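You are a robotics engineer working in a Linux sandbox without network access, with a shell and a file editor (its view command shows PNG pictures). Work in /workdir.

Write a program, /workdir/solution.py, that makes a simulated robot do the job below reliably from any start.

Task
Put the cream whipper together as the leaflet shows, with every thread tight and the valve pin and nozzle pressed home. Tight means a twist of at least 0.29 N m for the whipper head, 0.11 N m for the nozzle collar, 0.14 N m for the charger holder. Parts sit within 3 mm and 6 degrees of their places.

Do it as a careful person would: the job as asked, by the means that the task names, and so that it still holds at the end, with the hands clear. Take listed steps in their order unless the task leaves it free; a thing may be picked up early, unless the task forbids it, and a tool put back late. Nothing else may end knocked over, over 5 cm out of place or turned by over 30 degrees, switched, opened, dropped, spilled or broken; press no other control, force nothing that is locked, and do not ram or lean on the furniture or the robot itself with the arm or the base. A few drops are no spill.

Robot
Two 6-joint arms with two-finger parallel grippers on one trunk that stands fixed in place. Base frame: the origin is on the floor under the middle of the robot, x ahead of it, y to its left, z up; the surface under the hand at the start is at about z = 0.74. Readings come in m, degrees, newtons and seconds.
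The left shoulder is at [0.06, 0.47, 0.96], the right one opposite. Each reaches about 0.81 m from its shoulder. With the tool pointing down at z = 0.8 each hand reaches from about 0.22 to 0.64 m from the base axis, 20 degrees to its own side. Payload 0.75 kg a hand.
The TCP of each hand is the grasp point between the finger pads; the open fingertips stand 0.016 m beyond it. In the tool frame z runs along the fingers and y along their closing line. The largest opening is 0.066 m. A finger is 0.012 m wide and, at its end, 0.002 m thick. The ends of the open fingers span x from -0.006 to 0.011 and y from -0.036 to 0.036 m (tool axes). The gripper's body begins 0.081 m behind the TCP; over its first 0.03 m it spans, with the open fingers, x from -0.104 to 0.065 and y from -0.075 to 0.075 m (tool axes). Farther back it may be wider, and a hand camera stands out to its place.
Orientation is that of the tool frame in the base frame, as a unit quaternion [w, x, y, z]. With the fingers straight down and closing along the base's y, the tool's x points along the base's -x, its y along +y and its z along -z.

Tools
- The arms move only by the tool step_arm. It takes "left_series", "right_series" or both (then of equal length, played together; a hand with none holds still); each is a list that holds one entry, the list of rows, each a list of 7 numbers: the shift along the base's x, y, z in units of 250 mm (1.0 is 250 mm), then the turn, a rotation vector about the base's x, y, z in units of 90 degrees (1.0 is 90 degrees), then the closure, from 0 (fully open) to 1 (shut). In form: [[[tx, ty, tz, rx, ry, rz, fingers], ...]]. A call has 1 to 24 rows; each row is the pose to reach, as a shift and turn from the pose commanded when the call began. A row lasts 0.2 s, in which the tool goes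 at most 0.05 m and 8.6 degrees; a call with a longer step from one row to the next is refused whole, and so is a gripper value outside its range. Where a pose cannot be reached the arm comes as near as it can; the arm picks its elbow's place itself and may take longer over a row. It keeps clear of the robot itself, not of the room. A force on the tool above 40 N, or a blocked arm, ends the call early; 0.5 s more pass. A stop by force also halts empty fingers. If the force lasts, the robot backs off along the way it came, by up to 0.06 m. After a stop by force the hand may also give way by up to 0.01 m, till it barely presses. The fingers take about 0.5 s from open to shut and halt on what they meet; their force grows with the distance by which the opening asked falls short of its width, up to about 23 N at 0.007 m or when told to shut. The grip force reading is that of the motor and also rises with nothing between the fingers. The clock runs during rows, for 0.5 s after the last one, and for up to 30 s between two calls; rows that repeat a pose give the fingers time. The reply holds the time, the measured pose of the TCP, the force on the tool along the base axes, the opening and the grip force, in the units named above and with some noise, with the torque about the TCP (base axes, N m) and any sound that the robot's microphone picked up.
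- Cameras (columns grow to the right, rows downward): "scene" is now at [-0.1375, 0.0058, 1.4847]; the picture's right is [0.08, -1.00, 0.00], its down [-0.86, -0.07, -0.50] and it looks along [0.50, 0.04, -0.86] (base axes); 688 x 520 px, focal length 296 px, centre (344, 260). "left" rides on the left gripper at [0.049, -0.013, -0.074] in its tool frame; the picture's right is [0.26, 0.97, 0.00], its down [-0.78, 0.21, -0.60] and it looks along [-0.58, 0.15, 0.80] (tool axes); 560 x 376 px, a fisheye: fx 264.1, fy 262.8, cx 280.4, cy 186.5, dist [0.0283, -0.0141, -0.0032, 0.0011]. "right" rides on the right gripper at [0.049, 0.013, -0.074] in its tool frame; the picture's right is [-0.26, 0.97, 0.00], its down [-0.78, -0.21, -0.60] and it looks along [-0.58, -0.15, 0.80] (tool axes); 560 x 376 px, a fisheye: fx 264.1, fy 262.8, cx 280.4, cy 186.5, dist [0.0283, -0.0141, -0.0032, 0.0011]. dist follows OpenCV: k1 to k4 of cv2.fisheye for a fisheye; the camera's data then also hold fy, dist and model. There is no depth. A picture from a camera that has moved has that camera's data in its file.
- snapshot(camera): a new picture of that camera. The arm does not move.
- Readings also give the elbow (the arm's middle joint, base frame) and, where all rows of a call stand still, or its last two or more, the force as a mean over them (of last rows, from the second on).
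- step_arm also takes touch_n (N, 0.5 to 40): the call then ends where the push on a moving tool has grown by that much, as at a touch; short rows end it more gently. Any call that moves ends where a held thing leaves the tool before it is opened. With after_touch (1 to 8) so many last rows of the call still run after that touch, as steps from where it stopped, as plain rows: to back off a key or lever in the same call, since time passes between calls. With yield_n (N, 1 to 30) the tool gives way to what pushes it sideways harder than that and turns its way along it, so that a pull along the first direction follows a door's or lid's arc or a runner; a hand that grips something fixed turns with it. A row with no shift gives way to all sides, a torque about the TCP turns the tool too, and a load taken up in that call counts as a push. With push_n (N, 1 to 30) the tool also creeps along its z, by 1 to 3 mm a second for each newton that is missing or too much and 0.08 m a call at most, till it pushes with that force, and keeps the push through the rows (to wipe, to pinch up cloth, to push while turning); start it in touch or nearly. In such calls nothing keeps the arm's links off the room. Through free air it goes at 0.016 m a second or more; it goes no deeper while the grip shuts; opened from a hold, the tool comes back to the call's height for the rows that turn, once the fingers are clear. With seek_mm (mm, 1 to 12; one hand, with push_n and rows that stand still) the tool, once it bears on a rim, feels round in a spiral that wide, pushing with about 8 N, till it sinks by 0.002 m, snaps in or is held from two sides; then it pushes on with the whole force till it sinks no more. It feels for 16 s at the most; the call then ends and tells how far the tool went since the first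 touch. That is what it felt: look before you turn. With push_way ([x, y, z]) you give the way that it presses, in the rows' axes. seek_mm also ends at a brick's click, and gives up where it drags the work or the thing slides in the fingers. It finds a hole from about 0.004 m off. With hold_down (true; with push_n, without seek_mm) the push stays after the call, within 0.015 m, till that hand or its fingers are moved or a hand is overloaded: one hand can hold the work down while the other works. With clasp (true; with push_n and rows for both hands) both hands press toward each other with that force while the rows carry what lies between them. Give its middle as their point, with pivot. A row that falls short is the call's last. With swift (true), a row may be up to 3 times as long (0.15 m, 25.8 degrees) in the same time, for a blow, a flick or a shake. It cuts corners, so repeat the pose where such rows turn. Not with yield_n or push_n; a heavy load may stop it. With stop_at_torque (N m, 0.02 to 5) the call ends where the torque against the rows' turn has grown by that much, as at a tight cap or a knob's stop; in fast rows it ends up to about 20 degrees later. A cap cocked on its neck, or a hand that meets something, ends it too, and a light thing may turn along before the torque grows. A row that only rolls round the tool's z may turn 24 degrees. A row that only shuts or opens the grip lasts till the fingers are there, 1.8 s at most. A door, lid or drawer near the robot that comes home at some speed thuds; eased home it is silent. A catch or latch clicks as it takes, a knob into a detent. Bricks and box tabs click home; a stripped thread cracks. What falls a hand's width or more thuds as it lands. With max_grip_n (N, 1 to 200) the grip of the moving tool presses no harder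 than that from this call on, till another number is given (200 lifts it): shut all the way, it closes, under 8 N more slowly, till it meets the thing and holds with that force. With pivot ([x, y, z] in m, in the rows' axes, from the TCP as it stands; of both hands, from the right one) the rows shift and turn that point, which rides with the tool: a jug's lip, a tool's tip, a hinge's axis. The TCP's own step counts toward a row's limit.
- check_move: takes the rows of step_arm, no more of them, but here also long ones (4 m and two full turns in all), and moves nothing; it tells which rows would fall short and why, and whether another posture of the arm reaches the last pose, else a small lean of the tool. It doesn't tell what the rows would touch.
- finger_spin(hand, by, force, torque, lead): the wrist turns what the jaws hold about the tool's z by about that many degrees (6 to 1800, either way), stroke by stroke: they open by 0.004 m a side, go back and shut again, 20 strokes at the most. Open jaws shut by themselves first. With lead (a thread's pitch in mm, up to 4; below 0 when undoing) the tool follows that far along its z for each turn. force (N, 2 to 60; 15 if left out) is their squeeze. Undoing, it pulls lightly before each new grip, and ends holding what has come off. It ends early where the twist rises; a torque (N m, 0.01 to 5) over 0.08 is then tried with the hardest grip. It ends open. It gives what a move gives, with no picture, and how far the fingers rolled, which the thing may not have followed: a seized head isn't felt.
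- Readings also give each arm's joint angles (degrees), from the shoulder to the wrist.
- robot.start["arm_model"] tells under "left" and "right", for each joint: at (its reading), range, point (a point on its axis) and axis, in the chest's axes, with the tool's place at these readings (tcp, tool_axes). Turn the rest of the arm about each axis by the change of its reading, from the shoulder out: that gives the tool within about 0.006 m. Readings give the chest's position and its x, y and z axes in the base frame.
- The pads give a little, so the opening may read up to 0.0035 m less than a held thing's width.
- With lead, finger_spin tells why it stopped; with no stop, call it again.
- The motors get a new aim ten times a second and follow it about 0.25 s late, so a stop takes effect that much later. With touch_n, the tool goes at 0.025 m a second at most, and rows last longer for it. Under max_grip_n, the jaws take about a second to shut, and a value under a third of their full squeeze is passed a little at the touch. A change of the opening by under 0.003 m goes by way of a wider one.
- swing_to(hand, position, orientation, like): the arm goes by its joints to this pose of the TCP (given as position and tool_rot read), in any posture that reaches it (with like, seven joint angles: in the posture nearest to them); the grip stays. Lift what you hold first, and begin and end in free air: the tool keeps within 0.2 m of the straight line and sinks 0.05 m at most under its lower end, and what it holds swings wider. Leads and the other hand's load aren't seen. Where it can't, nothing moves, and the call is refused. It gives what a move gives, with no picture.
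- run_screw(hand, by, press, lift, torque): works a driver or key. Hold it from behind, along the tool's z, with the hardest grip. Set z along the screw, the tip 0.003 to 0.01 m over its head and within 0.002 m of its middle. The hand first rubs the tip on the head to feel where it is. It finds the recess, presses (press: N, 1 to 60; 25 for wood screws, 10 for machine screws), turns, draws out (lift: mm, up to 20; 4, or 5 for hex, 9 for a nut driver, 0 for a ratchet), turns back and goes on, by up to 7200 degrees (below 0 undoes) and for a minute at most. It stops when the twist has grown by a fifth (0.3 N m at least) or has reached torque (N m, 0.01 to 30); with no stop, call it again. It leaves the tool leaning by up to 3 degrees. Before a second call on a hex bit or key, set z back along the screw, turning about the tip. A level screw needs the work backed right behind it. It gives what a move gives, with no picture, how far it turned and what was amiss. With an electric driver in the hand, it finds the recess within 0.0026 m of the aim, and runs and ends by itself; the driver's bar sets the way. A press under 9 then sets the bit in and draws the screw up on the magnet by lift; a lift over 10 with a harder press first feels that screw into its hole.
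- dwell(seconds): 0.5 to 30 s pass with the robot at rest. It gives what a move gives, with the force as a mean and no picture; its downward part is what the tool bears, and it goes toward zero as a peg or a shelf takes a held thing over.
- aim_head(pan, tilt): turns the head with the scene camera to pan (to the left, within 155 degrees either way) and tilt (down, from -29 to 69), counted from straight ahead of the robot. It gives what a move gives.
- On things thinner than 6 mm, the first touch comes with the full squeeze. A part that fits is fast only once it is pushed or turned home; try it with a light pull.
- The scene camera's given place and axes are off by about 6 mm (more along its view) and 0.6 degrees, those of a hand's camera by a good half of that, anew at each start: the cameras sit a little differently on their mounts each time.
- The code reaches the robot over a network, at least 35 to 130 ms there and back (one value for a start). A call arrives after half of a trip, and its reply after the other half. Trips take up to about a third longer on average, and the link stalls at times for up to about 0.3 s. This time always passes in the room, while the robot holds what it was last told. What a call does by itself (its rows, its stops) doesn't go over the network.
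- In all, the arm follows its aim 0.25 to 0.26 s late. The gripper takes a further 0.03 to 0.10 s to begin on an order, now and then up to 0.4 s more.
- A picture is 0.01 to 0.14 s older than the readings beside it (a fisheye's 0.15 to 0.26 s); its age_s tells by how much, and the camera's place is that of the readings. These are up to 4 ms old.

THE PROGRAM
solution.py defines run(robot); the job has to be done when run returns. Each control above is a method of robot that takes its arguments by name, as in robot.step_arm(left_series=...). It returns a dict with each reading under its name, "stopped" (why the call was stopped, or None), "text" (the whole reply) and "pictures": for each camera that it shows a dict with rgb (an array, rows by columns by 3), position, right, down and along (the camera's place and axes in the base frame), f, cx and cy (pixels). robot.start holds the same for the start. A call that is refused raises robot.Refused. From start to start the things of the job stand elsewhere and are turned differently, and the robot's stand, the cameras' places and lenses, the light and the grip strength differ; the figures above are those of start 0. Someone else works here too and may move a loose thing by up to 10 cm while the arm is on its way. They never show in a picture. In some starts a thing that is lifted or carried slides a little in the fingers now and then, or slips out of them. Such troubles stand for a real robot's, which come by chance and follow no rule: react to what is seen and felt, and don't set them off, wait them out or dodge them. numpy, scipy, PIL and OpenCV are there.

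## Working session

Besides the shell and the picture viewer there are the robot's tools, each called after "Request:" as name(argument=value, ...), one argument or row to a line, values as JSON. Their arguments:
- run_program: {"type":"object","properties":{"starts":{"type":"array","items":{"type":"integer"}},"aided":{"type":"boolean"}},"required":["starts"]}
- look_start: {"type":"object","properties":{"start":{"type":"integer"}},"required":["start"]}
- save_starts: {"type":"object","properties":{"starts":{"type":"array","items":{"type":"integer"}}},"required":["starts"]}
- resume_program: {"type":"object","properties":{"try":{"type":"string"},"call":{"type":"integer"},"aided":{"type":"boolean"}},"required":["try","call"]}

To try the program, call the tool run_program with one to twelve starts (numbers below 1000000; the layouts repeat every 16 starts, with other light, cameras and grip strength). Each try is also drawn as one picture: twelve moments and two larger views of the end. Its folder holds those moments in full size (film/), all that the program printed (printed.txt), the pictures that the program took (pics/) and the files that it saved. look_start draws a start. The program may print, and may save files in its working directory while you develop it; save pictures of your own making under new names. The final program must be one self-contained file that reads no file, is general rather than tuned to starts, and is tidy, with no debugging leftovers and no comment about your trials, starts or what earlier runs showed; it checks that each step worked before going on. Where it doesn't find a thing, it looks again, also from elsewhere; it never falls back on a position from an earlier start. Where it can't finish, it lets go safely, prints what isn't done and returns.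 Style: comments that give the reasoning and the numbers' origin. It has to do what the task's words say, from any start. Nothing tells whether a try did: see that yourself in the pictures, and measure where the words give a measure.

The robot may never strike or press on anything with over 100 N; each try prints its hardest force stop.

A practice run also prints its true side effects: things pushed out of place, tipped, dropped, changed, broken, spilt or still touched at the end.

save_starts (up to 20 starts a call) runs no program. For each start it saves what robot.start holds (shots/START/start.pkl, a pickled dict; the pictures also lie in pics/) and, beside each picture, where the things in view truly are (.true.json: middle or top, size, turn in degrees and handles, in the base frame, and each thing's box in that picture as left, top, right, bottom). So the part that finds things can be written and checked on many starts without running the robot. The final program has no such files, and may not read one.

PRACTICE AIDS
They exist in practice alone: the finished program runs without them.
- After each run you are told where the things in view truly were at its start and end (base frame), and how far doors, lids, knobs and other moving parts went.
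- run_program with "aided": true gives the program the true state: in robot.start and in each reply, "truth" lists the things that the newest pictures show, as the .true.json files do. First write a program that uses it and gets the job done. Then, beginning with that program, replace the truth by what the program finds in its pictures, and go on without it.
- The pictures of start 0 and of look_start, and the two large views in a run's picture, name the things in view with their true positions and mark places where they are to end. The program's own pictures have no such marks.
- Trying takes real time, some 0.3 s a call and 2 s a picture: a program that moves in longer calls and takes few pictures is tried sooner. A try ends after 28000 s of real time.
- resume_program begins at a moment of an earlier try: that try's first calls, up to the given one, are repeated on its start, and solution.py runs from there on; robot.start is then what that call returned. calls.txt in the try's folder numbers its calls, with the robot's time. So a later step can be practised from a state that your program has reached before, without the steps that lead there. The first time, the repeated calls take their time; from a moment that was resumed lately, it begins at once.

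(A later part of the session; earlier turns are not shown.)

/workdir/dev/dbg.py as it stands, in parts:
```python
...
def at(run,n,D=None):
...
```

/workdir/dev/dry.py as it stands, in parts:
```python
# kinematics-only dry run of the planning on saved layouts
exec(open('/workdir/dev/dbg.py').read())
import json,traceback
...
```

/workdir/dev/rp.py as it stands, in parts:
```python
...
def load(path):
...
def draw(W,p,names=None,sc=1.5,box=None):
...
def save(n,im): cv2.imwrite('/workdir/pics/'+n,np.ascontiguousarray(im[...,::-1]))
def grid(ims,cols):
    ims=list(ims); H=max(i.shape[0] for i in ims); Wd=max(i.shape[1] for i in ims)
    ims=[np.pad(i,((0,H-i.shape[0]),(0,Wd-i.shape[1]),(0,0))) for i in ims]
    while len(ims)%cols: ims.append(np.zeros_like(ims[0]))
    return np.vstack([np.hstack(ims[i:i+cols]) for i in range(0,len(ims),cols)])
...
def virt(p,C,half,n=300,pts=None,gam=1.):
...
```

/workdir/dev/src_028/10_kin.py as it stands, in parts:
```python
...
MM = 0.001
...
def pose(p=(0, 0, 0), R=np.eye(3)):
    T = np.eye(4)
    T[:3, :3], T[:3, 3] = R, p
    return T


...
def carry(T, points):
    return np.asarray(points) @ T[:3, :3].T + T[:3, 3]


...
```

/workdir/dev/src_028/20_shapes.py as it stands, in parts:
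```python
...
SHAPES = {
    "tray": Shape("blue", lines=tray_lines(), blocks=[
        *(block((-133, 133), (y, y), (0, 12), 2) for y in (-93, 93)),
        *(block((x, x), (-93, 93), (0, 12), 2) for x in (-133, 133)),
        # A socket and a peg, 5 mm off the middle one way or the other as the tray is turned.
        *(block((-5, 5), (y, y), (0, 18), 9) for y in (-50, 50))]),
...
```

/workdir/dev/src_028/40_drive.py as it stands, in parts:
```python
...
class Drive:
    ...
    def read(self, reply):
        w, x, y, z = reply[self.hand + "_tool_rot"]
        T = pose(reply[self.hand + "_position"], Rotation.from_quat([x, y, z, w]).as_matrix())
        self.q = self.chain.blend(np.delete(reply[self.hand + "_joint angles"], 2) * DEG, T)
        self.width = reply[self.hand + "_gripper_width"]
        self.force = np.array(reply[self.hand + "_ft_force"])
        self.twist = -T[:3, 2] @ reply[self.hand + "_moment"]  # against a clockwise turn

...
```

```bash
cd /workdir; awk '/===== head/{f=1} /===== pin/{f=0} f' runs/028_start54/notes.txt | grep -v "search" | cut -c1-220 | tail -75
```

```text
171 56s 9m   taken w 58.8 miss [ 0.5 -1.4  0.1]
173 57s 9m   look r *hea 0.84 pin 0.87 noz 0.88 tra 0.85
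173 57s 9m   lifted [ 0.2  0.  30.3] axis [-0.  0. -1.]
176 58s 9m   look r *hea 0.83 gas 0.84 *bot 0.80
178 59s 9m   look r *hea 0.82 gas 0.94 *bot 0.78
183 60s 10m   look r *hea 0.78 gas 0.85 *bot 0.79
183 60s 10m   passes True [ 0.1  0.  -1. ] F [-1.5 -1.2  0. ]
188 60s 10m   lowered left 1.7 F [-0.2 -1.5  8.2]
189 60s 10m   look r *hea 0.79 gas 0.68 bot 0.82
189 60s 10m   attach head [ -0.5  -0.1 145.9] head est[ 336 -121  907] t0 y134 true[ 334 -123  907] t0 y134
195 60s 11m   stroke False -68:0.06 21:0.08 111:0.08 144:0.10 F [-1.9 -0.8  7.6] [ 336 -125  905] t0 y-170
197 60s 11m hold
204 62s 12m   look l lef 1.00 *bot 0.97 gas 0.89 hea 0.84 pin 0.82
210 63s 12m   look l lef 0.99 *bot 0.98 gas 0.95 hea 0.90 pin 0.88
214 63s 12m   held w 64.7 [-0.8 -0.1  5.2] bottle est[ 336 -121  815] t0 true[ 336 -122  816] t0 y6
218 63s 13m take right head [-45.   0.]
221 64s 13m   look r rig 0.88 *hea 0.80 gas 0.68 bot 0.84 noz 0.75 tra 0.85
221 70s 13m   choose True [0.84 0.8  0.62] head est[ 338 -122  904] t0 y-170 true[ 337 -126  905] t0 y-171
224 71s 14m   look r rig 0.89 *hea 0.75 gas 0.50 bot 0.86 col 0.97 noz 0.79 tra 0.90
233 71s 15m   taken w 59.4 miss [ 0.7 -0.4  0.3]
238 71s 16m   stroke False -3:0.07 85:0.12 145:0.08 F [1.7 2.2 7.4] [ 339 -122  903] t0 y-49
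242 71s 16m take right head [-105.    0.]
246 72s 17m   look r rig 0.92 *hea 0.75 gas 0.65 bot 0.93
246 76s 17m   choose True [0.73 0.64 0.62] head est[ 338 -123  904] t1 y-48 true[ 339 -122  903] t0 y-49
250 77s 18m   look r rig 0.89 *hea 0.72 gas 0.39 bot 0.83
257 77s 18m   taken w 58.8 miss [ 0.5  0.4 -0.2]
263 77s 20m   stroke False -65:0.11 25:0.07 115:0.08 145:0.09 F [ 0.1 -0.8  5.1] [ 334 -122  902] t1 y11
267 77s 20m take right head [135.   0.]
270 78s 21m   look r rig 0.93 *hea 0.82 gas 0.63 bot 0.89 col 0.96 noz 0.86 tra 0.93
270 83s 21m   choose True [0.81 0.75 0.7 ] head est[ 337 -123  902] t0 y10 true[ 336 -121  902] t0 y11
275 83s 22m   look r rig 0.86 *hea 0.80 gas 0.68 bot 0.93 col 0.97 noz 0.86 tra 0.90
283 83s 23m   taken w 59.4 miss [ 0.1 -0.   1. ]
288 84s 24m   stroke False -3:0.04 86:0.07 144:0.12 F [-0.9 -2.1  0.8] [ 334 -126  901] t0 y133
292 84s 24m take right head [75.  0.]
296 84s 25m   look r rig 0.93 *hea 0.79 gas 0.91 bot 0.89
296 88s 25m   choose True [0.78 0.77 0.7 ] head est[ 338 -123  901] t1 y132 true[ 334 -126  901] t0 y133
299 88s 25m   look r rig 0.90 *hea 0.76 gas 0.86 bot 0.94
302 88s 26m   taken w 58.9 miss [ 0.5  0.5 -0.5]
305 88s 26m   stroke True -149:-0.25 F [-0.9 -0.1 -0.5] [ 334 -125  901] t0 y126
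311 88s 26m   tighten True -149:-0.10 -149:0.18 -149:0.41 -149:0.56 -148:0.56 -148:0.11
324 89s 27m   look r rig 0.91 *hea 0.76 gas 0.80 bot 0.87
324 94s 27m   choose True [0.79 0.75 0.66] head est[ 338 -123  902] t1 y122 true[ 334 -126  900] t0 y123
324 94s 27m TROUBLE the head is not home @ _run_code mount
331 94s 28m survey
359 100s 29m    tray est[461 182 745] t0 true[460 180 749] t0 y-90
359 100s 29m    leaflet est[691 -41 866] t0 true[693 -36 873] t0 y-91
359 100s 29m    bottle est[ 338 -123  815] t0 true[ 336 -124  816] t0 y5
359 100s 29m    gasket est[ 339 -123  873] t0 true[ 337 -124  874] t0 y94
359 100s 29m    sieve est[ 338 -123  883] t0 true[ 337 -124  884] t0 y87
359 100s 29m    head est[ 338 -123  902] t1 y122 true[ 334 -126  900] t0 y123
359 100s 29m    pin est[ 472 -138  750] t0 true[ 468 -140  751] t0 y4
359 100s 29m    collar est[548 -59 758] t0 true[544 -61 760] t0 y75
359 100s 29m    nozzle est[499 180 758] t0 true[499 177 759] t0 y38
359 100s 29m    holder est[431 366 782] t0 true[433 364 783] t0 y-95
359 100s 29m ===== head
359 100s 29m take right head [90.  0.]
362 101s 29m   look r rig 0.91 *hea 0.76 gas 0.79 bot 0.90
362 105s 29m   choose True [0.82 0.8  0.79] head est[ 338 -123  902] t2 y123 true[ 334 -126  900] t0 y123
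365 106s 29m   look r rig 0.93 *hea 0.81 gas 1.00 bot 0.91
369 106s 29m   taken w 59.3 miss [-0.6  0.3 -0.5]
375 106s 30m   stroke False -71:0.20 18:0.07 108:0.15 144:0.17 F [0.6 0.9 5.1] [ 336 -130  900] t0 y-178
377 106s 30m hold
383 108s 31m   look l lef 1.00 *bot 0.93 gas 0.88 hea 0.84 pin 0.79
388 108s 32m   look l lef 0.99 *bot 0.93 gas 0.76 hea 0.83 pin 0.91
393 108s 32m   held w 64.6 [2.2 0.5 4.1] bottle est[ 337 -125  814] t0 true[ 336 -127  816] t0 y63
397 109s 32m take right head [-45.   0.]
400 109s 33m   look r rig 0.99 *hea 0.82 bot 0.81 col 0.97 tra 0.97
400 114s 33m   choose True [0.87 0.82 0.67] head est[ 338 -127  899] t1 y-178 true[ 336 -131  900] t0 y-179
404 114s 33m   look r rig 0.93 *hea 0.82 bot 0.89 col 1.00 tra 0.94
407 114s 34m   taken w 59.2 miss [ 0.8 -0.2 -0.8]
410 114s 34m   stroke True -81:-0.37 F [0.6 1.3 1.6] [ 334 -131  900] t0 y178
419 114s 34m   tighten True -81:-0.15 -81:0.03 -81:0.28 -80:0.38 -79:0.38 -78:0.51 -77:0.56 -75:0.51 -75:0.11
432 116s 35m   look r rig 0.98 *hea 0.83 bot 0.78 col 0.98 pin 0.74 tra 0.96
432 121s 35m   choose True [0.78 0.66 0.65] head est[ 335 -125  900] t1 y173 true[ 332 -129  900] t0 y173
432 121s 35m DONE head h 138.4 head est[ 335 -125  900] t1 y173 true[ 332 -129  900] t0 y173 | bottle est[ 335 -124  815] t0 true[ 333 -126  816] t0 y55
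```

```bash
cd /workdir/dev; cat dbg.py; cat > a7.py <<'EOF'
import pickle,sys,re,numpy as np
np.set_printoptions(precision=2,suppress=True,linewidth=220)
from scipy.spatial.transform import Rotation as Ro
N=dict(bottle='whipper bottle',head='whipper head',collar='nozzle collar',holder='charger holder')
def yaw(r,n):
    for t in r.get('truth') or []:
        if t['name']==N[n]: return t['yaw']
    return np.nan
run=sys.argv[1]; want=sys.argv[2]
for s in sys.argv[3:]:
    D=pickle.load(open(f'/workdir/runs/{run}_start{s}/log.pkl','rb')); L=D['log']
    cur=None; last=None
    for line in open(f'/workdir/runs/{run}_start{s}/notes.txt'):
        w=line.split()
        if len(w)>4 and w[3]=='=====': cur=w[4]
        if len(w)>4 and w[3]=='stroke': last=int(w[0])
        if len(w)>4 and w[3]=='tighten' and cur==want:
            print('start',s,cur,w[4],'grip %.1f left %.1f'%(L[last]['r']['right_grasp_force'],L[last]['r']['left_grasp_force']))
            rows=[]
            for k in range(last-2,int(w[0])):
                r=L[k]['r']; wq,x,y,z=r['right_tool_rot']; R=Ro.from_quat([x,y,z,wq]).as_matrix()
                rows.append([r['right_joint angles'][6],-R[:,2]@r['right_moment'],yaw(r,cur),yaw(r,'bottle'),yaw(r,'head'),r['right_gripper_width']*1000,r['right_ft_force'][2]])
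            rows=np.array(rows); w_=lambda a:(a+180)%360-180
            base=rows[:,3] if cur=='head' else rows[:,4]
            print('  roll ',(rows[:,0]-rows[1,0]).round(1)); print('  twist',rows[:,1]); print('  rel  ',-w_(rows[:,2]-base-(rows[1,2]-base[1])).round(1)); print('  bot  ',-w_(rows[:,3]-rows[1,3]).round(1)); print('  width',rows[:,5].round(1))
EOF
python3 a7.py 028 holder 48 49 51 52 54 57 58 59
```

```text
# offline: Job with the state of a run just before snapshot call n (1-based count as in notes)
exec(open('/workdir/dev/sv.py').read().replace("exec(open('/workdir/dev/rp.py').read())","exec(open('/workdir/dev/rp.py').read().replace('[1-4]*','[1-7]*'))"))
def at(run,n,D=None):
    D=D or load('/workdir/runs/'+run); J=Job(types.SimpleNamespace(start=D['start'])); L=D['log']
    k=n-1
    while L[k]['world'] is None: k-=1
    e=L[k]; restore(J.world,e['world'])
    for h,d in J.link.drives.items():
        for f in L[:k+1][::-1]:
            if 'left_position' in f['r']: d.read(f['r']); break
        d.closure=e['closure'][h]; d.aim=e['aim'][h]
    S=D['extra'].get('surveys'); J.front=S[0]['front'] if S else None
    c=e['a']['camera']; p=Picture(c,e['r']['pictures'][c]); p.rgb=e['r']['pictures'][c]['rgb']; J.world.prepare(p)
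    return D,J,J.world,p
def calls(D,a,b,h='right'):
    for k in range(a-1,b):
        e=D['log'][k]; r=e['r']
        if e['tool']=='snapshot': print(k+1,'snap',e['a']['camera']); continue
        s=e['a'].get(h+'_series')
        print(k+1,e['tool'][:5],len(s[0]) if s else '-',(np.array(r[h+'_position'])*1000).round(1),(e['q'][h]/DEG).round(2),'a-q',((e['aim'][h]-e['q'][h])/DEG).round(2),'F',r[h+'_ft_force'],'w',r[h+'_gripper_width'],r.get('stopped') or '')
start 48 holder True grip 33.2 left 32.6
  roll  [-24.4   0.    0.    0.    1.5   3.2   4.6   6.1   7.5   7.5]
  twist [ 0.03 -0.16  0.    0.23  0.24  0.22  0.22  0.24  0.32 -0.08]
  rel   [-24.  -0.  -0.  -0.   2.   4.   5.   6.   8.   8.]
  bot   [-0. -0. -0. -0. -0. -0. -0. -0. -0. -0.]
  width [23.8 23.8 23.8 23.8 23.8 23.8 23.8 23.8 23.8 23.8]
start 49 holder True grip 32.8 left 33.0
  roll  [-16.6   0.    0.    0.6   1.8   3.1   3.1]
  twist [ 0.05 -0.14  0.05  0.25  0.26  0.26  0.07]
  rel   [-17.  -0.  -0.  -0.   1.   3.   3.]
  bot   [-0. -0. -0. -0. -0. -0. -0.]
  width [23.9 23.9 23.9 23.9 23.9 23.9 23.9]
start 51 holder True grip 26.0 left 26.6
  roll  [-28.1   0.    0.1   0.8   2.3   4.    5.2   6.6   8.2   9.5  11.1  12.2  12.1]
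  twist [ 0.03 -0.09  0.06  0.18  0.22  0.17  0.22  0.23  0.24  0.25  0.26  0.29  0.04]
  rel   [-19.  -0.  -0.   1.   2.   3.   4.   5.   6.   8.   8.   9.   9.]
  bot   [-0. -0. -0. -0. -0. -0. -0. -0. -0. -0. -0. -0. -0.]
  width [23.9 22.6 22.6 22.6 22.6 22.6 22.6 22.6 22.6 22.6 22.6 22.6 22.6]
start 52 holder True grip 33.2 left 33.4
  roll  [-27.8   0.    0.    0.9   2.2   3.6   5.2   6.7   8.    8.1]
  twist [ 0.04 -0.1   0.05  0.21  0.18  0.22  0.25  0.28  0.27  0.01]
  rel   [-22.  -0.  -0.  -0.   1.   2.   4.   5.   6.   6.]
  bot   [-0. -0. -0. -0. -0. -0. -0. -0. -0. -0.]
  width [23.5 23.  23.  23.  23.  23.  23.  23.  23.  23. ]
start 54 holder True grip 33.2 left 32.6
  roll  [-24.7   0.    0.    0.5   1.9   3.2   4.8   6.1   7.4   7.4]
  twist [ 0.05 -0.17  0.04  0.23  0.25  0.21  0.27  0.25  0.3   0.  ]
  rel   [-24.  -0.  -0.  -0.   2.   3.   4.   5.   6.   6.]
  bot   [-0. -0. -0. -0. -0. -0. -0. -0. -0. -0.]
  width [23.  23.  23.  23.  23.  23.1 23.1 23.1 23.1 23.1]
start 57 holder False grip 21.3 left 21.7
  roll  [-18.2   0.    0.    1.1   2.2   4.    5.4   7.4   8.5  10.2  12.4  14.   15.4  16.7  18.4  19.2  20.7  22.2  23.8  24.8  26.3  27.7  29.2  30.5  32.   32. ]
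  twist [ 0.02 -0.12  0.06  0.1   0.21  0.11  0.13  0.11  0.09  0.07 -0.06 -0.01 -0.    0.01  0.04  0.07  0.11  0.11  0.12  0.14  0.18  0.19  0.15  0.2   0.2   0.07]
  rel   [-17.  -0.  -0.  -0.  -0.  -0.  -0.  -0.  -0.  -0.  -0.  -0.  -0.  -0.  -0.  -0.  -0.  -0.  -0.  -0.  -0.  -0.  -0.   1.   2.   2.]
  bot   [-0. -0. -0. -0. -0.  1. -0.  1.  1.  1.  1.  1.  1.  1.  1.  1.  1.  1.  1.  1.  1.  1.  1.  1.  1.  1.]
  width [24.  24.  24.  24.  23.9 23.9 23.9 23.9 23.9 24.  23.4 23.6 23.5 23.4 23.2 23.2 23.1 23.1 23.1 23.1 23.1 23.1 23.2 23.2 23.2 23.2]
start 57 holder True grip 22.2 left 21.3
  roll  [-1.8  0.   0.   0.7  2.4  4.   5.7  7.1  8.9 10.1 12.2 13.7 15.4 16.6 18.1 20.4 21.6 23.  24.1 25.1 26.8 27.5 29.1 30.4 31.8 31.8]
  twist [ 0.03 -0.1   0.12  0.24  0.18  0.18  0.14  0.16  0.1   0.14  0.11  0.1   0.06  0.05  0.06 -0.04 -0.    0.03  0.1   0.14  0.2   0.26  0.22  0.24  0.26  0.07]
  rel   [-1. -0. -0. -0. -0. -0.  1.  1.  1.  1.  1.  1.  1.  1.  1.  1.  1.  1.  1.  1.  1.  1.  2.  2.  4.  4.]
  bot   [-0. -0. -0. -0. -0. -0. -0. -0. -0. -0. -0. -0. -0. -0. -0. -0. -0. -0. -0. -0. -0. -0. -0. -0. -0. -0.]
  width [23.5 23.6 23.6 23.6 24.  23.8 23.8 23.8 23.8 23.8 23.9 23.9 23.6 23.5 23.7 23.4 23.3 23.3 23.2 23.2 23.2 23.2 23.2 23.2 23.2 23.2]
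start 58 holder True grip 31.8 left 31.7
  roll  [-33.3   0.    0.    0.4   2.    3.1   4.9   6.2   7.5   8.9   8.9]
  twist [ 0.06 -0.21  0.06  0.19  0.21  0.22  0.2   0.25  0.27  0.27  0.02]
  rel   [-21.  -0.  -0.   1.   2.   3.   4.   5.   6.   7.   7.]
  bot   [-0. -0. -0. -0. -0. -0. -0. -0. -0. -0. -0.]
  width [24.3 22.8 22.8 22.8 22.8 22.8 22.8 22.8 22.8 22.8 22.8]
start 59 holder True grip 29.1 left 28.9
  roll  [-33.3   0.    0.    0.5   1.7   3.5   4.3   5.6   7.1   8.7   8.6]
  twist [ 0.06 -0.15  0.02  0.21  0.19  0.22  0.22  0.26  0.26  0.28 -0.02]
  rel   [-25.  -0.  -0.   1.   1.   3.   4.   5.   6.   6.   6.]
  bot   [-0. -0. -0. -0. -0. -0. -0. -0. -0. -0. -0.]
  width [23.9 22.9 22.9 22.7 22.9 22.9 22.9 22.9 22.9 22.9 22.9]
```

```bash
cd /workdir/dev; python3 a7.py 028 collar 48 49 51 52 53 54 57 58 59;  python3 a7.py 028 head 48 49 53 54 56 57 59
```

```text
start 48 collar True grip 33.0 left 32.9
  roll  [-65.1   0.    0.    0.8   2.4   3.9   5.    6.8   7.8   9.4   9.4]
  twist [ 0.02 -0.07  0.04  0.2   0.14  0.21  0.17  0.21  0.21  0.24  0.07]
  rel   [-65.  -0.  -0.   1.   3.   4.   5.   7.   8.  10.  10.]
  bot   [-0. -0. -0. -0. -0.  1.  1. -0.  1.  1.  1.]
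  width [22.7 22.7 22.7 22.7 22.7 22.7 22.7 22.7 22.7 22.7 22.7]
start 49 collar True grip 32.8 left 33.0
  roll  [-61.2   0.    0.    0.1   1.3   2.9   2.9]
  twist [ 0.03 -0.2  -0.02  0.21  0.28  0.21  0.11]
  rel   [-62.  -0.  -0.  -0.  -0.   2.   2.]
  bot   [-0. -0. -0. -0. -0. -0. -0.]
  width [22.8 22.8 22.8 22.8 22.8 22.8 22.8]
start 51 collar True grip 26.3 left 25.8
  roll  [-53.8   0.    0.2   1.4   2.6   4.4   5.5   7.3   8.2   9.7   9.7]
  twist [ 0.02 -0.04  0.11  0.14  0.19  0.16  0.14  0.21  0.26  0.21  0.05]
  rel   [-53.  -0.  -0.   1.   2.   4.   4.   6.   6.   7.   7.]
  bot   [-0. -0. -0. -0. -0. -0. -0. -0. -0. -0. -0.]
  width [22.1 22.1 22.1 22.1 22.1 22.  22.  22.  22.  21.9 21.9]
start 52 collar True grip 32.8 left 33.1
  roll  [-60.1   0.    0.    1.1   2.3   3.6   5.3   6.6   8.3   9.3  10.7  10.7]
  twist [ 0.01 -0.11  0.1   0.08  0.13  0.15  0.18  0.18  0.19  0.24  0.24  0.1 ]
  rel   [-60.  -0.  -0.   2.   3.   4.   5.   6.   8.   9.  10.  10.]
  bot   [-1. -0. -0. -0. -0. -0. -0. -0. -0. -0. -0. -0.]
  width [22.6 22.6 22.6 22.6 22.6 22.6 22.6 22.6 22.6 22.6 22.6 22.6]
start 53 collar True grip 24.6 left 24.8
  roll  [-68.2   0.    0.    1.2   2.5   3.9   5.4   6.8   8.5   9.8   9.8]
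  twist [ 0.02 -0.05  0.15  0.18  0.19  0.18  0.17  0.24  0.2   0.19  0.08]
  rel   [-69.  -0.  -0.   1.   2.   4.   5.   6.   8.   9.   9.]
  bot   [-0. -0. -0. -0. -0. -0. -0. -0. -0. -0. -0.]
  width [22.4 22.4 22.4 22.4 22.4 22.4 22.4 22.4 22.4 22.4 22.4]
start 54 collar True grip 32.6 left 32.3
  roll  [-64.6   0.   -0.1   0.6   2.4   3.6   3.6]
  twist [ 0.05 -0.04  0.17  0.21  0.19  0.25  0.07]
  rel   [-65.  -0.  -0.   1.   3.   4.   4.]
  bot   [-0. -0. -0. -0. -0. -0. -0.]
  width [22.5 22.5 22.5 22.5 22.5 22.5 22.5]
start 57 collar True grip 21.7 left 21.8
  roll  [-58.1   0.    0.    0.8   2.3   3.7   3.7]
  twist [ 0.06 -0.07  0.12  0.18  0.19  0.26  0.03]
  rel   [-58.  -0.  -0.  -0.   1.   2.   2.]
  bot   [-1. -0. -0. -0. -0. -0. -0.]
  width [23. 23. 23. 23. 23. 23. 23.]
start 58 collar True grip 31.6 left 32.3
  roll  [-66.8   0.    0.1   0.4   2.3   3.8   4.8   6.1   7.9   9.6   9.6]
  twist [ 0.05 -0.19  0.06  0.18  0.16  0.16  0.22  0.2   0.2   0.23 -0.03]
  rel   [-60.  -0.  -0.  -0.   2.   3.   4.   5.   6.   8.   8.]
  bot   [-0. -0. -0. -0. -0. -0. -0. -0. -0. -0. -0.]
  width [22.3 21.7 21.7 21.7 21.7 21.7 21.7 21.7 21.7 21.6 21.6]
start 59 collar True grip 28.7 left 29.2
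  roll  [-58.5   0.    0.2   1.8   3.    4.3   5.8   7.5   8.6  10.1  10.1]
  twist [0.04 0.04 0.15 0.14 0.21 0.2  0.2  0.19 0.21 0.24 0.09]
  rel   [-61.  -0.  -0.   2.   3.   4.   6.   7.   8.  10.  10.]
  bot   [-0. -0. -0. -0. -0. -0. -0. -0. -0. -0. -0.]
  width [22.5 22.1 22.1 22.  22.  22.  22.  22.  22.  22.  22. ]
start 48 head True grip 32.6 left 32.8
  roll  [-58.8   0.   -0.1  -0.1  -0.1   0.5   1.3   3.    3.1]
  twist [ 0.08 -0.35 -0.1   0.06  0.23  0.46  0.52  0.58  0.02]
  rel   [-59.  -0.  -0.  -0.  -0.  -0.   1.   2.   2.]
  bot   [-0. -0. -0. -0. -0. -0. -0. -0. -0.]
  width [58.7 58.6 58.6 58.6 58.6 58.6 58.6 58.6 58.6]
start 49 head True grip 33.0 left 32.7
  roll  [-8.   0.   0.   0.   0.2  0.8  2.   3.   3.1]
  twist [ 0.13 -0.31 -0.05  0.18  0.4   0.47  0.54  0.57  0.11]
  rel   [-8. -0. -0. -0.  1.  1.  2.  3.  3.]
  bot   [-0. -0. -0. -0. -0. -0. -0. -0. -0.]
  width [58.9 58.9 58.9 58.9 58.9 58.9 58.9 58.9 58.9]
start 53 head True grip 25.4 left 25.2
  roll  [-50.5   0.   -0.2  -0.2   0.2   1.9   4.    5.9   7.4   8.2   9.   10.1  11.3  12.7  14.2  15.3  15.4]
  twist [ 0.01 -0.27 -0.1   0.15  0.29  0.28  0.23  0.14  0.13  0.23  0.4   0.39  0.46  0.5   0.53  0.55  0.1 ]
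  rel   [-49.  -0.  -0.  -0.  -0.   1.   1.   1.   1.   1.   1.   2.   3.   4.   4.   5.   5.]
  bot   [-0. -0. -0. -0. -0. -0. -0. -0. -0. -0. -0. -0. -0. -0.  1.  1.  1.]
  width [59.5 59.5 59.5 59.5 59.5 59.5 59.3 59.  58.8 58.7 58.7 58.7 58.7 58.7 58.7 58.7 58.7]
start 54 head True grip 31.7 left 33.1
  roll  [-6.2  0.  -0.1 -0.1 -0.1  0.4  1.7  1.7]
  twist [ 0.09 -0.25 -0.1   0.18  0.41  0.56  0.56  0.11]
  rel   [-7. -0. -0. -0.  1. -0.  1.  1.]
  bot   [-0. -0. -0. -0. -0.  1.  1.  1.]
  width [58.9 58.9 58.6 58.6 58.6 58.6 58.6 58.6]
start 54 head True grip 32.4 left 30.6
  roll  [-3.   0.  -0.1 -0.1  0.   0.7  2.   3.4  4.1  5.7  5.7]
  twist [-0.03 -0.37 -0.15  0.03  0.28  0.38  0.38  0.51  0.56  0.51  0.11]
  rel   [-0. -0. -0. -0. -0. -0. -0. -0. -0. -0. -0.]
  bot   [-3. -0. -0. -0. -0.  1.  2.  3.  4.  5.  5.]
  width [59.2 59.2 59.2 59.2 59.2 59.2 59.2 59.2 59.2 59.2 59.2]
start 56 head True grip 28.1 left 28.4
  roll  [-44.8   0.    0.    0.1   0.2   1.    2.    3.9   5.5   7.8   9.9  11.1  12.   12.5  13.6  14.7  14.8]
  twist [ 0.06 -0.26 -0.09  0.13  0.37  0.45  0.54  0.47  0.45  0.4   0.23  0.24  0.34  0.51  0.57  0.6   0.07]
  rel   [-44.  -0.  -0.  -0.  -0.   1.   2.   2.   2.   2.   2.   2.   2.   2.   3.   4.   4.]
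  bot   [-0. -0. -0. -0. -0. -0. -0. -0. -0. -0. -0. -0. -0. -0. -0. -0. -0.]
  width [59.6 59.6 59.6 59.6 59.6 59.6 59.6 59.6 59.2 59.3 59.2 59.1 59.  59.  59.  59.  59. ]
start 57 head True grip 21.3 left 19.1
  roll  [-46.4   0.    0.2   0.2   1.3   2.9   4.6   7.3   7.9   9.7  11.3  12.4  13.   14.1  15.3  15.2]
  twist [ 0.04 -0.06  0.16  0.35  0.44  0.42  0.4   0.17  0.28  0.35  0.25  0.36  0.49  0.52  0.54  0.07]
  rel   [-41.  -0.  -0.  -0.  -0.   1.   1.   1.   1.   1.   1.   1.   1.   2.   3.   3.]
  bot   [-5. -0. -0. -0.  1.  2.  3.  6.  7.  8. 10. 11. 11. 11. 11. 11.]
  width [58.7 58.7 58.6 58.6 58.7 58.7 58.7 58.7 58.7 58.7 58.7 58.7 58.7 58.7 58.7 58.7]
start 59 head True grip 28.8 left 27.9
  roll  [-42.9   0.   -0.1  -0.1   0.1   0.7   2.1   5.1   6.3   8.2   8.8  10.   11.5  12.1  13.7  15.1  15. ]
  twist [ 0.08 -0.36 -0.16  0.06  0.3   0.46  0.39  0.21  0.22  0.22  0.31  0.36  0.41  0.54  0.51  0.46  0.04]
  rel   [-41.  -0.  -0.  -0.  -0.  -0.  -0.  -0.  -0.  -0.   1.   1.   1.   2.   2.   2.   2.]
  bot   [-1. -0. -0. -0. -0. -0. -0. -0. -0. -0. -0. -0. -0. -0.  1.  2.  2.]
  width [59.4 59.4 59.4 59.4 59.4 59.4 59.3 58.9 58.6 58.5 58.4 58.4 58.4 58.4 58.4 58.4 58.4]
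```

```bash
cd /workdir; grep -h DONE runs/028_start*/notes.txt | awk '{print $5,$7}' | sort | awk '{a[$1]=a[$1]" "$2} END{for(k in a)print k,a[k]}'; awk '/DONE head/{f=1} f' runs/028_start56/notes.txt | grep -v "search" | cut -c1-200 | head -130
```

```text
sieve  127.1 127.4 127.6 127.7 127.9 128.0 128.1 128.1 128.3 128.4 128.4
gasket  129.7 130.4 130.5 130.5 130.5 130.5 130.5 130.6 130.6 130.7 130.7
pin  32.9 33.0 33.0 33.1 33.3 33.5 33.5 33.7 34.3
holder  30.7 31.3 33.6 33.6 34.0 34.2 35.1 35.5
nozzle  27.6 27.6 27.8 28.3 28.3 28.4 28.8 29.1
head  137.2 137.7 137.8 138.2 138.3 138.3 138.4 138.4 138.6 138.9 140.2
collar  32.0 32.3 32.3 32.5 32.7 32.7 32.8 33.2 33.7
392 146s 29m DONE head h 138.2 head est[ 329 -193  901] t0 y-39 true[ 330 -188  900] t0 y-39 | bottle est[ 330 -192  816] t0 true[ 328 -191  816] t0 y85
392 146s 29m ===== pin
392 146s 29m take right pin [-60. -15.]
394 147s 29m   look r rig 1.00 bot 0.86 col 0.94
394 147s 29m   choose False [0.74 0.69] pin est[ 358 -115  751] t0 true[ 356 -112  751] t0 y-158
394 149s 29m   choose True [0.81 0.77 0.75] pin est[ 360 -125  748] t82 true[ 356 -112  751] t0 y-158
394 149s 29m relocate pin
394 149s 29m take right pin [  0. -45.]
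397 149s 29m   look r rig 1.00 noz 0.98 hol 1.00
397 150s 29m   choose False [0.53 0.37] pin est[ 360 -125  748] t82 true[ 356 -112  751] t0 y-158
397 151s 29m   choose True [0.8  0.79 0.55] pin est[ 359 -115  752] t0 true[ 356 -112  751] t0 y-158
398 152s 29m relocated True pin est[ 359 -115  752] t0 true[ 356 -112  751] t0 y-158
398 152s 29m take right pin [75. 15.]
400 154s 30m   look r rig 1.00 noz 1.00 col 0.94 tra 1.00
400 154s 30m   choose True [0.79 0.76] pin est[ 358 -115  752] t0 true[ 356 -112  751] t0 y-158
403 154s 30m   look r *pin 0.81 noz 1.00 col 0.97
406 154s 30m   taken w 10.6 miss [-0.6 -1.  -1.7]
408 155s 30m   choose True [0.82 0.74 0.74] pin est[ 358 -112  774] t18 true[ 355 -113  775] t0 y-159
408 155s 30m   look r col 0.96 noz 1.00 *pin 0.26
408 155s 30m   lifted [-11.8  -0.1  23.7] axis [ 0.56  0.   -0.83]
410 155s 30m TROUBLE the head is not where it was @ mount insert look
415 157s 30m   choose True [0.83 0.7  0.57] pin est[306 -70 777] t12 true[305 -69 778] t18 y-130
415 157s 30m   look r hol 1.00 tra 0.77 *pin 0.83
419 157s 30m   lowered left -1.4 F [-3.7 -6.5  1.7]
424 157s 30m   look r rig 0.99 tra 0.97
424 157s 30m   choose False [0.75 0.75] pin est[308 -70 752] t0 true[306 -72 751] t0 y-128
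424 159s 30m   choose True [0.82 0.78 0.73] pin est[307 -73 751] t175 true[306 -72 751] t0 y-128
428 160s 31m survey
456 168s 32m    tray est[464  77 747] t0 true[460  80 749] t0 y-90
456 168s 32m    leaflet est[ 716 -235  868] t0 true[ 703 -226  873] t0 y-95
456 168s 32m    bottle est[ 330 -192  816] t0 true[ 328 -191  816] t0 y85
456 168s 32m    gasket est[ 330 -192  874] t0 true[ 329 -190  874] t180 y25
456 168s 32m    sieve est[ 330 -192  884] t0 true[ 329 -190  884] t0 y70
456 168s 32m    head est[ 330 -192  901] t0 y-39 true[ 330 -188  900] t0 y-39
456 168s 32m    pin est[310 -73 752] t175 true[306 -72 751] t0 y-128
456 168s 32m    collar est[ 447 -237  760] t0 true[ 446 -234  760] t0 y47
456 168s 32m    nozzle est[402 -15 759] t0 true[399 -12 759] t0 y-23
456 168s 32m    holder est[ 522 -111  784] t0 true[ 519 -108  783] t0 y166
456 168s 32m ===== pin
456 168s 32m relocate pin
456 178s 32m take left pin [ -60. -135.]
458 179s 32m   look l lef 1.00 noz 0.96
458 179s 32m   choose True [0.82 0.79] pin est[309 -74 752] t0 true[306 -72 751] t0 y-128
459 179s 32m relocated True pin est[309 -74 752] t0 true[306 -72 751] t0 y-128
459 179s 32m take right pin [60.  0.]
461 180s 33m   look r rig 1.00 noz 0.96 tra 1.00
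461 180s 33m   choose True [0.76 0.75] pin est[309 -74 753] t173 true[306 -72 751] t0 y-128
461 181s 33m relocate pin
461 186s 33m take right pin [   0. -135.]
463 186s 33m   look r rig 1.00
463 186s 33m   choose False [0.74 0.72] pin est[309 -74 753] t173 true[306 -72 751] t0 y-128
463 188s 33m   choose True [0.74 0.72 0.67] pin est[309 -74 752] t0 true[306 -72 751] t0 y-128
464 189s 33m relocated True pin est[309 -74 752] t0 true[306 -72 751] t0 y-128
464 189s 33m take right pin [60.  0.]
466 190s 33m   look r rig 0.99 noz 0.94 tra 1.00
466 190s 33m   choose True [0.82 0.79] pin est[309 -73 753] t173 true[306 -72 751] t0 y-128
466 190s 33m relocate pin
466 194s 33m take right pin [   0. -135.]
468 194s 33m   look r rig 1.00
468 195s 33m   choose True [0.77 0.76] pin est[308 -73 753] t178 true[306 -72 751] t0 y-128
471 195s 33m   look r *pin 0.71
474 195s 33m   taken w 10.9 miss [-0.9 -0.5 -0.5]
476 195s 33m   look r *pin 0.58
476 195s 33m   lifted [ 9.7 -0.1 -2. ] axis [-0.71 -0.01  0.7 ]
479 206s 34m   choose True [0.76 0.74 0.59] pin est[384 -99 770] t88 true[382 -96 771] t91 y63
479 206s 34m   look r bot 0.85 *pin 0.36 noz 1.00
482 206s 34m   lowered left 5.1 F [ 6.3  1.3 11.8]
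487 207s 34m   look r rig 0.91 tra 0.96
487 207s 34m   choose True [0.85 0.69] pin est[ 392 -100  747] t87 true[388 -96 746] t90 y63
489 208s 34m relocated True pin est[ 392 -100  747] t87 true[388 -96 746] t90 y63
489 208s 34m relocate pin
489 209s 34m take right pin [-180.  -90.]
491 210s 35m   look r rig 0.99 noz 0.97 hol 0.91 col 0.93
491 210s 35m   choose True [0.91 0.75] pin est[391 -99 744] t92 true[388 -96 746] t90 y63
495 211s 35m   look r noz 1.00 *pin 0.91
498 211s 35m   taken w 10.9 miss [ 0.3 -1.   0.6]
500 211s 35m   look r *pin 0.94 noz 0.99
500 211s 35m   lifted [16.7 -0.2 11.9] axis [-1.    0.    0.01]
503 212s 35m   look r *pin 0.89 hol 1.00 tra 0.94
506 212s 35m   lowered left -1.3 F [0.3 0.5 1.3]
511 213s 35m   look r rig 1.00 hol 1.00 noz 0.95 tra 0.83
511 213s 35m   choose True [0.92 0.54] pin est[ 418 -110  746] t93 true[ 416 -107  746] t90 y-134
513 214s 35m relocated True pin est[ 418 -110  746] t93 true[ 416 -107  746] t90 y-134
513 214s 35m relocate pin
513 216s 36m take right pin [ 0. 90.]
515 217s 36m   look r rig 1.00 col 0.95
515 217s 36m   choose True [0.8  0.58] pin est[ 418 -110  745] t92 true[ 416 -107  746] t90 y-134
518 217s 36m   look r *pin 0.85
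525 217s 36m   taken w 10.7 miss [-0.7 -0.3  1.8]
527 218s 36m   look r *pin 0.89
527 218s 36m   lifted [-17.8  -0.1  12.9] axis [ 1.   -0.   -0.03]
529 219s 36m   choose True [0.9  0.79 0.76] pin est[ 458 -111  772] t94 true[ 455 -107  773] t90 y-120
529 219s 36m   look r *pin 0.73
532 219s 36m   lowered left -1.6 F [-0.1  0.7  1.3]
537 220s 36m   look r rig 0.98 hol 0.99
537 220s 36m   choose True [0.84 0.53] pin est[ 457 -109  744] t86 true[ 454 -106  746] t90 y-120
538 220s 36m relocated True pin est[ 457 -109  744] t86 true[ 454 -106  746] t90 y-120
538 220s 36m relocate pin
538 220s 36m take right pin [-180.  -45.]
541 221s 37m   look r rig 0.97 noz 0.89 hol 1.00 tra 0.68
541 221s 37m   choose True [0.88 0.56] pin est[ 456 -109  746] t85 true[ 454 -106  746] t90 y-120
544 222s 37m   look r *pin 0.87 hol 1.00 tra 0.97
551 222s 37m   taken w 10.7 miss [0.1 1.4 1.1]
553 222s 37m   look r *pin 0.88 hol 1.00 col 1.00 tra 1.00
553 222s 37m   lifted [10.6 -0.1 23. ] axis [-0.7   0.01 -0.71]
556 223s 37m   look r *pin 0.88 hol 0.97
559 223s 37m   lowered left 0.2 F [-4.3 -6.4  5.4]
564 223s 37m   look r rig 1.00 hol 1.00 col 0.93
564 224s 37m   choose True [0.95 0.49] pin est[ 448 -140  752] t0 true[ 446 -137  751] t0 y9
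566 224s 37m relocated True pin est[ 448 -140  752] t0 true[ 446 -137  751] t0 y9
566 224s 37m take right pin [-90.   0.]
568 225s 38m   look r rig 0.99 col 0.94 hol 0.82 tra 0.88
568 226s 38m   choose False [0.75 0.71] pin est[ 448 -140  752] t0 true[ 446 -137  751] t0 y9
568 227s 38m   choose True [0.79 0.79 0.75] pin est[ 449 -139  753] t173 true[ 446 -137  751] t0 y9
568 227s 38m relocate pin
568 232s 38m take right pin [  60. -135.]
570 232s 38m   look r rig 1.00 bot 0.96 col 0.90 hol 0.98
570 233s 38m   choose True [0.78 0.71] pin est[ 448 -140  752] t0 true[ 446 -137  751] t0 y9
571 233s 38m relocated True pin est[ 448 -140  752] t0 true[ 446 -137  751] t0 y9
571 233s 38m TROUBLE the right hand cannot get at the pin @ mount fetch
575 233s 38m survey
603 240s 40m    tray est[464  77 747] t0 true[460  80 749] t0 y-90
603 240s 40m    leaflet est[ 716 -235  868] t0 true[ 703 -226  873] t0 y-95
603 240s 40m    bottle est[ 330 -192  816] t0 true[ 328 -191  816] t0 y85
603 240s 40m    gasket est[ 330 -192  875] t0 true[ 329 -190  874] t180 y25
603 240s 40m    sieve est[ 330 -192  884] t0 true[ 329 -190  884] t0 y70
603 240s 40m    head est[ 330 -193  901] t0 y-37 true[ 330 -188  900] t0 y-39
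603 240s 40m    pin est[ 448 -137  752] t0 true[ 446 -137  751] t0 y9
603 240s 40m    collar est[ 447 -237  760] t0 true[ 446 -234  760] t0 y47
603 240s 40m    nozzle est[402 -15 760] t0 true[399 -12 759] t0 y-23
```

```bash
cd /workdir/dev; cat rp.py sv.py | head -120
```

```text
# offline replay helpers
import pickle,glob,types,time,sys
for f in sorted(glob.glob('/workdir/dev/src/[1-4]*.py')): exec(compile(open(f).read(),f,'exec'))
np.set_printoptions(precision=2,suppress=True,linewidth=200)
NAMES=dict(bottle='whipper bottle',gasket='neck gasket',sieve='neck sieve',head='whipper head',pin='valve pin',collar='nozzle collar',nozzle='piping nozzle',holder='charger holder',tray='cream whipper parts tray',leaflet='cream whipper leaflet')
def load(path):
    D=pickle.load(open(path+'/log.pkl','rb'))
    if isinstance(D,list):
        st=pickle.load(open('/workdir/shots/%d/start.pkl'%(int(path.split('start')[-1])%16),'rb'))
        D=dict(start=st,log=[dict(tool='snapshot' if e['name']=='snap' else e['name'],a=dict(camera=e.get('cam')),r=e['r'],tag=e.get('tag')) for e in D])
    import os
    if os.path.exists(path+'/pics.bin'):
        f=open(path+'/pics.bin','rb')
        while f.peek(1):
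            k,pics,st=pickle.load(f); D['log'][k]['r']['pictures']=pics; D['log'][k]['world']=st
    T={}
    for r in [D['start']]+[e['r'] for e in D['log']]:
        for t in r.get('truth',[]) or []: T.setdefault(t['name'],t)
    D['truth']={k:T[n] for k,n in NAMES.items() if n in T}
    return D
def tpose(k,t):
    R=rot_z(t['yaw']*DEG); c=np.array([*t['centre'][:2],t['foot_top_z'][0]-TABLE_Z])
    if k=='head': c=c-R@[0,.003,0]
    if k=='leaflet': c[2]=0
    return pose(c,R)
def replay(D):
    L=Link(types.SimpleNamespace(start=D['start'])); W=World(L)
    def gen():
        for e in D['log']:
            if 'left_position' in e['r']:
                for d in L.drives.values(): d.read(e['r']); d.closure=0 if d.width>.064 else 1
            if e['tool']=='snapshot':
                c=e['a']['camera']; p=Picture(c,e['r']['pictures'][c]); p.rgb=e['r']['pictures'][c]['rgb']; p.e=e; yield p
    return W,gen()
def draw(W,p,names=None,sc=1.5,box=None):
    im=(255*(p.rgb/255.)**.7).astype(np.uint8); im[p.clear==0]=im[p.clear==0]*[.7,.5,.7]+[40,0,40]
    x0,y0,x1,y1=box or (0,0,*p.size); im=cv2.resize(im[y0:y1,x0:x1],None,fx=sc,fy=sc,interpolation=cv2.INTER_CUBIC)
    W.aim(p)
    for n in names if names is not None else W.things():
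        P,_=W.outline(p,n)
        for uv in p.pixels(carry(W.pose(n),P)):
            if abs(uv).max()<2000: cv2.circle(im,tuple(np.round(((uv-[x0,y0]+.5)*sc-.5)*4).astype(int)),4,(0,255,0),-1,cv2.LINE_AA,2)
    return im
def save(n,im): cv2.imwrite('/workdir/pics/'+n,np.ascontiguousarray(im[...,::-1]))
def grid(ims,cols):
    ims=list(ims); H=max(i.shape[0] for i in ims); Wd=max(i.shape[1] for i in ims)
    ims=[np.pad(i,((0,H-i.shape[0]),(0,Wd-i.shape[1]),(0,0))) for i in ims]
    while len(ims)%cols: ims.append(np.zeros_like(ims[0]))
    return np.vstack([np.hstack(ims[i:i+cols]) for i in range(0,len(ims),cols)])
def mk(d):
    p=Picture.__new__(Picture); p.__dict__.update(d); return p
def virt(p,C,half,n=300,pts=None,gam=1.):
    z=C-p.pose[:3,3]; Dd=np.linalg.norm(z); z=z/Dd; x=unit(np.cross(z,UP)); y=np.cross(z,x); g=np.linspace(-half,half,n)
    uv=np.float32(p.pixels(C+g[None,:,None]*x+g[:,None,None]*y)); im=cv2.remap(p.rgb,uv,None,cv2.INTER_CUBIC)
    im=(255*(im/255.)**gam).astype(np.uint8)
    if pts is not None:
        Q=pts-p.pose[:3,3]; Q=p.pose[:3,3]+Q*(Dd/(Q@z))[:,None]-C
        for a,b in zip(Q@x,Q@y): cv2.circle(im,(int((a/half+1)*(n-1)/2*4),int((b/half+1)*(n-1)/2*4)),4,(0,255,0),-1,cv2.LINE_AA,2)
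    return im
# offline: survey pictures of a run, with the state at identify()
exec(open('/workdir/dev/rp.py').read())
def restore(W,st):
    W.x,W.cov,W.base,W.parent,W.last=st['x'].copy(),st['cov'].astype(float),dict(st['base']),dict(st['parent']),dict(st['last'])
def survey(path,k=0):
    D=load(path); S=D['extra']['surveys'][k]; W,G=replay(D); pics=[]
    for p in G:
        i=[j for j,e in enumerate(D['log']) if e is p.e][0]
        if i>=S['n']: break
        restore(W,p.e['world']); W.prepare(p); pics.append(p)
    pics=pics[-len(S['poses']):]
    restore(W,S['world'])
    for p,T in zip(pics,S['poses']): p.pose=T
    return D,S,W,pics
def truepose(D,k):
    t=D['truth'][k]
    if t['tilt']>45:
        return None
    return tpose(k,t)
def setup_truth(D,W):
    Tt=tpose('tray',D['truth']['tray']); Te=W.local('tray')
    if abs(wrap(yaw_of(Tt)-yaw_of(Te)))>np.pi/2: Tt=Tt@pose(R=rot_z(np.pi))
    C=Te@inverse(Tt); out={}
    for k in PARTS:
        t=D['truth'][k]
        if t['tilt']>45: 
            out[k]=C@SHAPES[k].resting(np.r_[t['centre'][:2],t['foot_top_z'][0]-TABLE_Z],rot_z(t['yaw']*DEG-np.pi/2)@rot_y(np.pi/2))
        else: out[k]=C@tpose(k,t)
    return out
def edgeview(W,p,TP):
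    im=(255*(p.rgb/255.)**.8).astype(np.uint8); im[p.clear==0]//=3
    im[p.edges.min(0)==0]=(255,0,255)
    im=cv2.resize(im,None,fx=1.5,fy=1.5,interpolation=cv2.INTER_NEAREST)
    for n,P in TP.items():
        T=W.pose('table')@P; g=[(SHAPES[n],pose())]
        pts,_=visible_edges(g,g,carry(inverse(T),p.pose[:3,3]),p.focal[0])
        for uv in p.pixels(carry(T,pts)):
            if abs(uv).max()<2000: cv2.circle(im,tuple(np.round(((uv+.5)*1.5-.5)*4).astype(int)),4,(0,255,0),-1,cv2.LINE_AA,2)
    return im
def resurvey(path):
    D=load(path); W,G=replay(D); pics=[]; sh=[]; taken=[]
    n=D['extra']['surveys'][0]['n']
    for p in G:
        if [j for j,e in enumerate(D['log']) if e is p.e][0]>=n: break
        W.prepare(p); pics.append(p)
        if p.camera=='scene':
            F=Finder(W,[p]); W.put('tray','table',F.tray(),spread(0,2,5,0)); sh.append(W.fit(p,'tray'))
            st=D['extra']['surveys'][0]['world']; W.stand('leaflet',st['base']['leaflet'],8); W.loosen('tray',spread(0,1,3,0))
        else:
            sh.append(W.fit(p,'tray')); taken.append((p,inverse(W.pose('tray'))@p.pose))
    W.aim(pics[0])
    for p,f in taken: p.pose=W.pose('tray')@f
    return D,D['extra']['surveys'][0],W,pics,sh
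```

```bash
cd /workdir/dev; export OMP_NUM_THREADS=1 OPENBLAS_NUM_THREADS=1; cat > b1.py <<'EOF'
exec(open('/workdir/dev/dbg.py').read())
run=sys.argv[1]; name=sys.argv[2]; half=float(sys.argv[3])*MM; D=load('/workdir/runs/'+run); ims=[]
for n in map(int,sys.argv[4:]):
    _,J,W,p=at(run,n,D)
    C=carry(W.pose(name),SHAPES[name].middle)
    if half>0:
        im=virt(p,C,half,260,gam=.8); cv2.putText(im,'%d d%d'%(n,1000*np.linalg.norm(C-p.pose[:3,3])),(3,14),0,.5,(255,255,0),1); ims.append(im)
    else:
        im=draw(W,p,None,1); cv2.putText(im,'%d'%n,(3,14),0,.5,(255,255,0),1); ims.append(im)
save('a.png',grid(ims,5 if half>0 else 3))
EOF
python3 b1.py 028_start56 pin 30 394 397 400 403 408 415 424 458 461 463 466 468 471 476 479 487 491 495 564 568; cp ../pics/a.png ../pics/b.png; python3 b1.py 028_start56 pin 0 394 408 410 615 720 807
```

```text
(no output)
```

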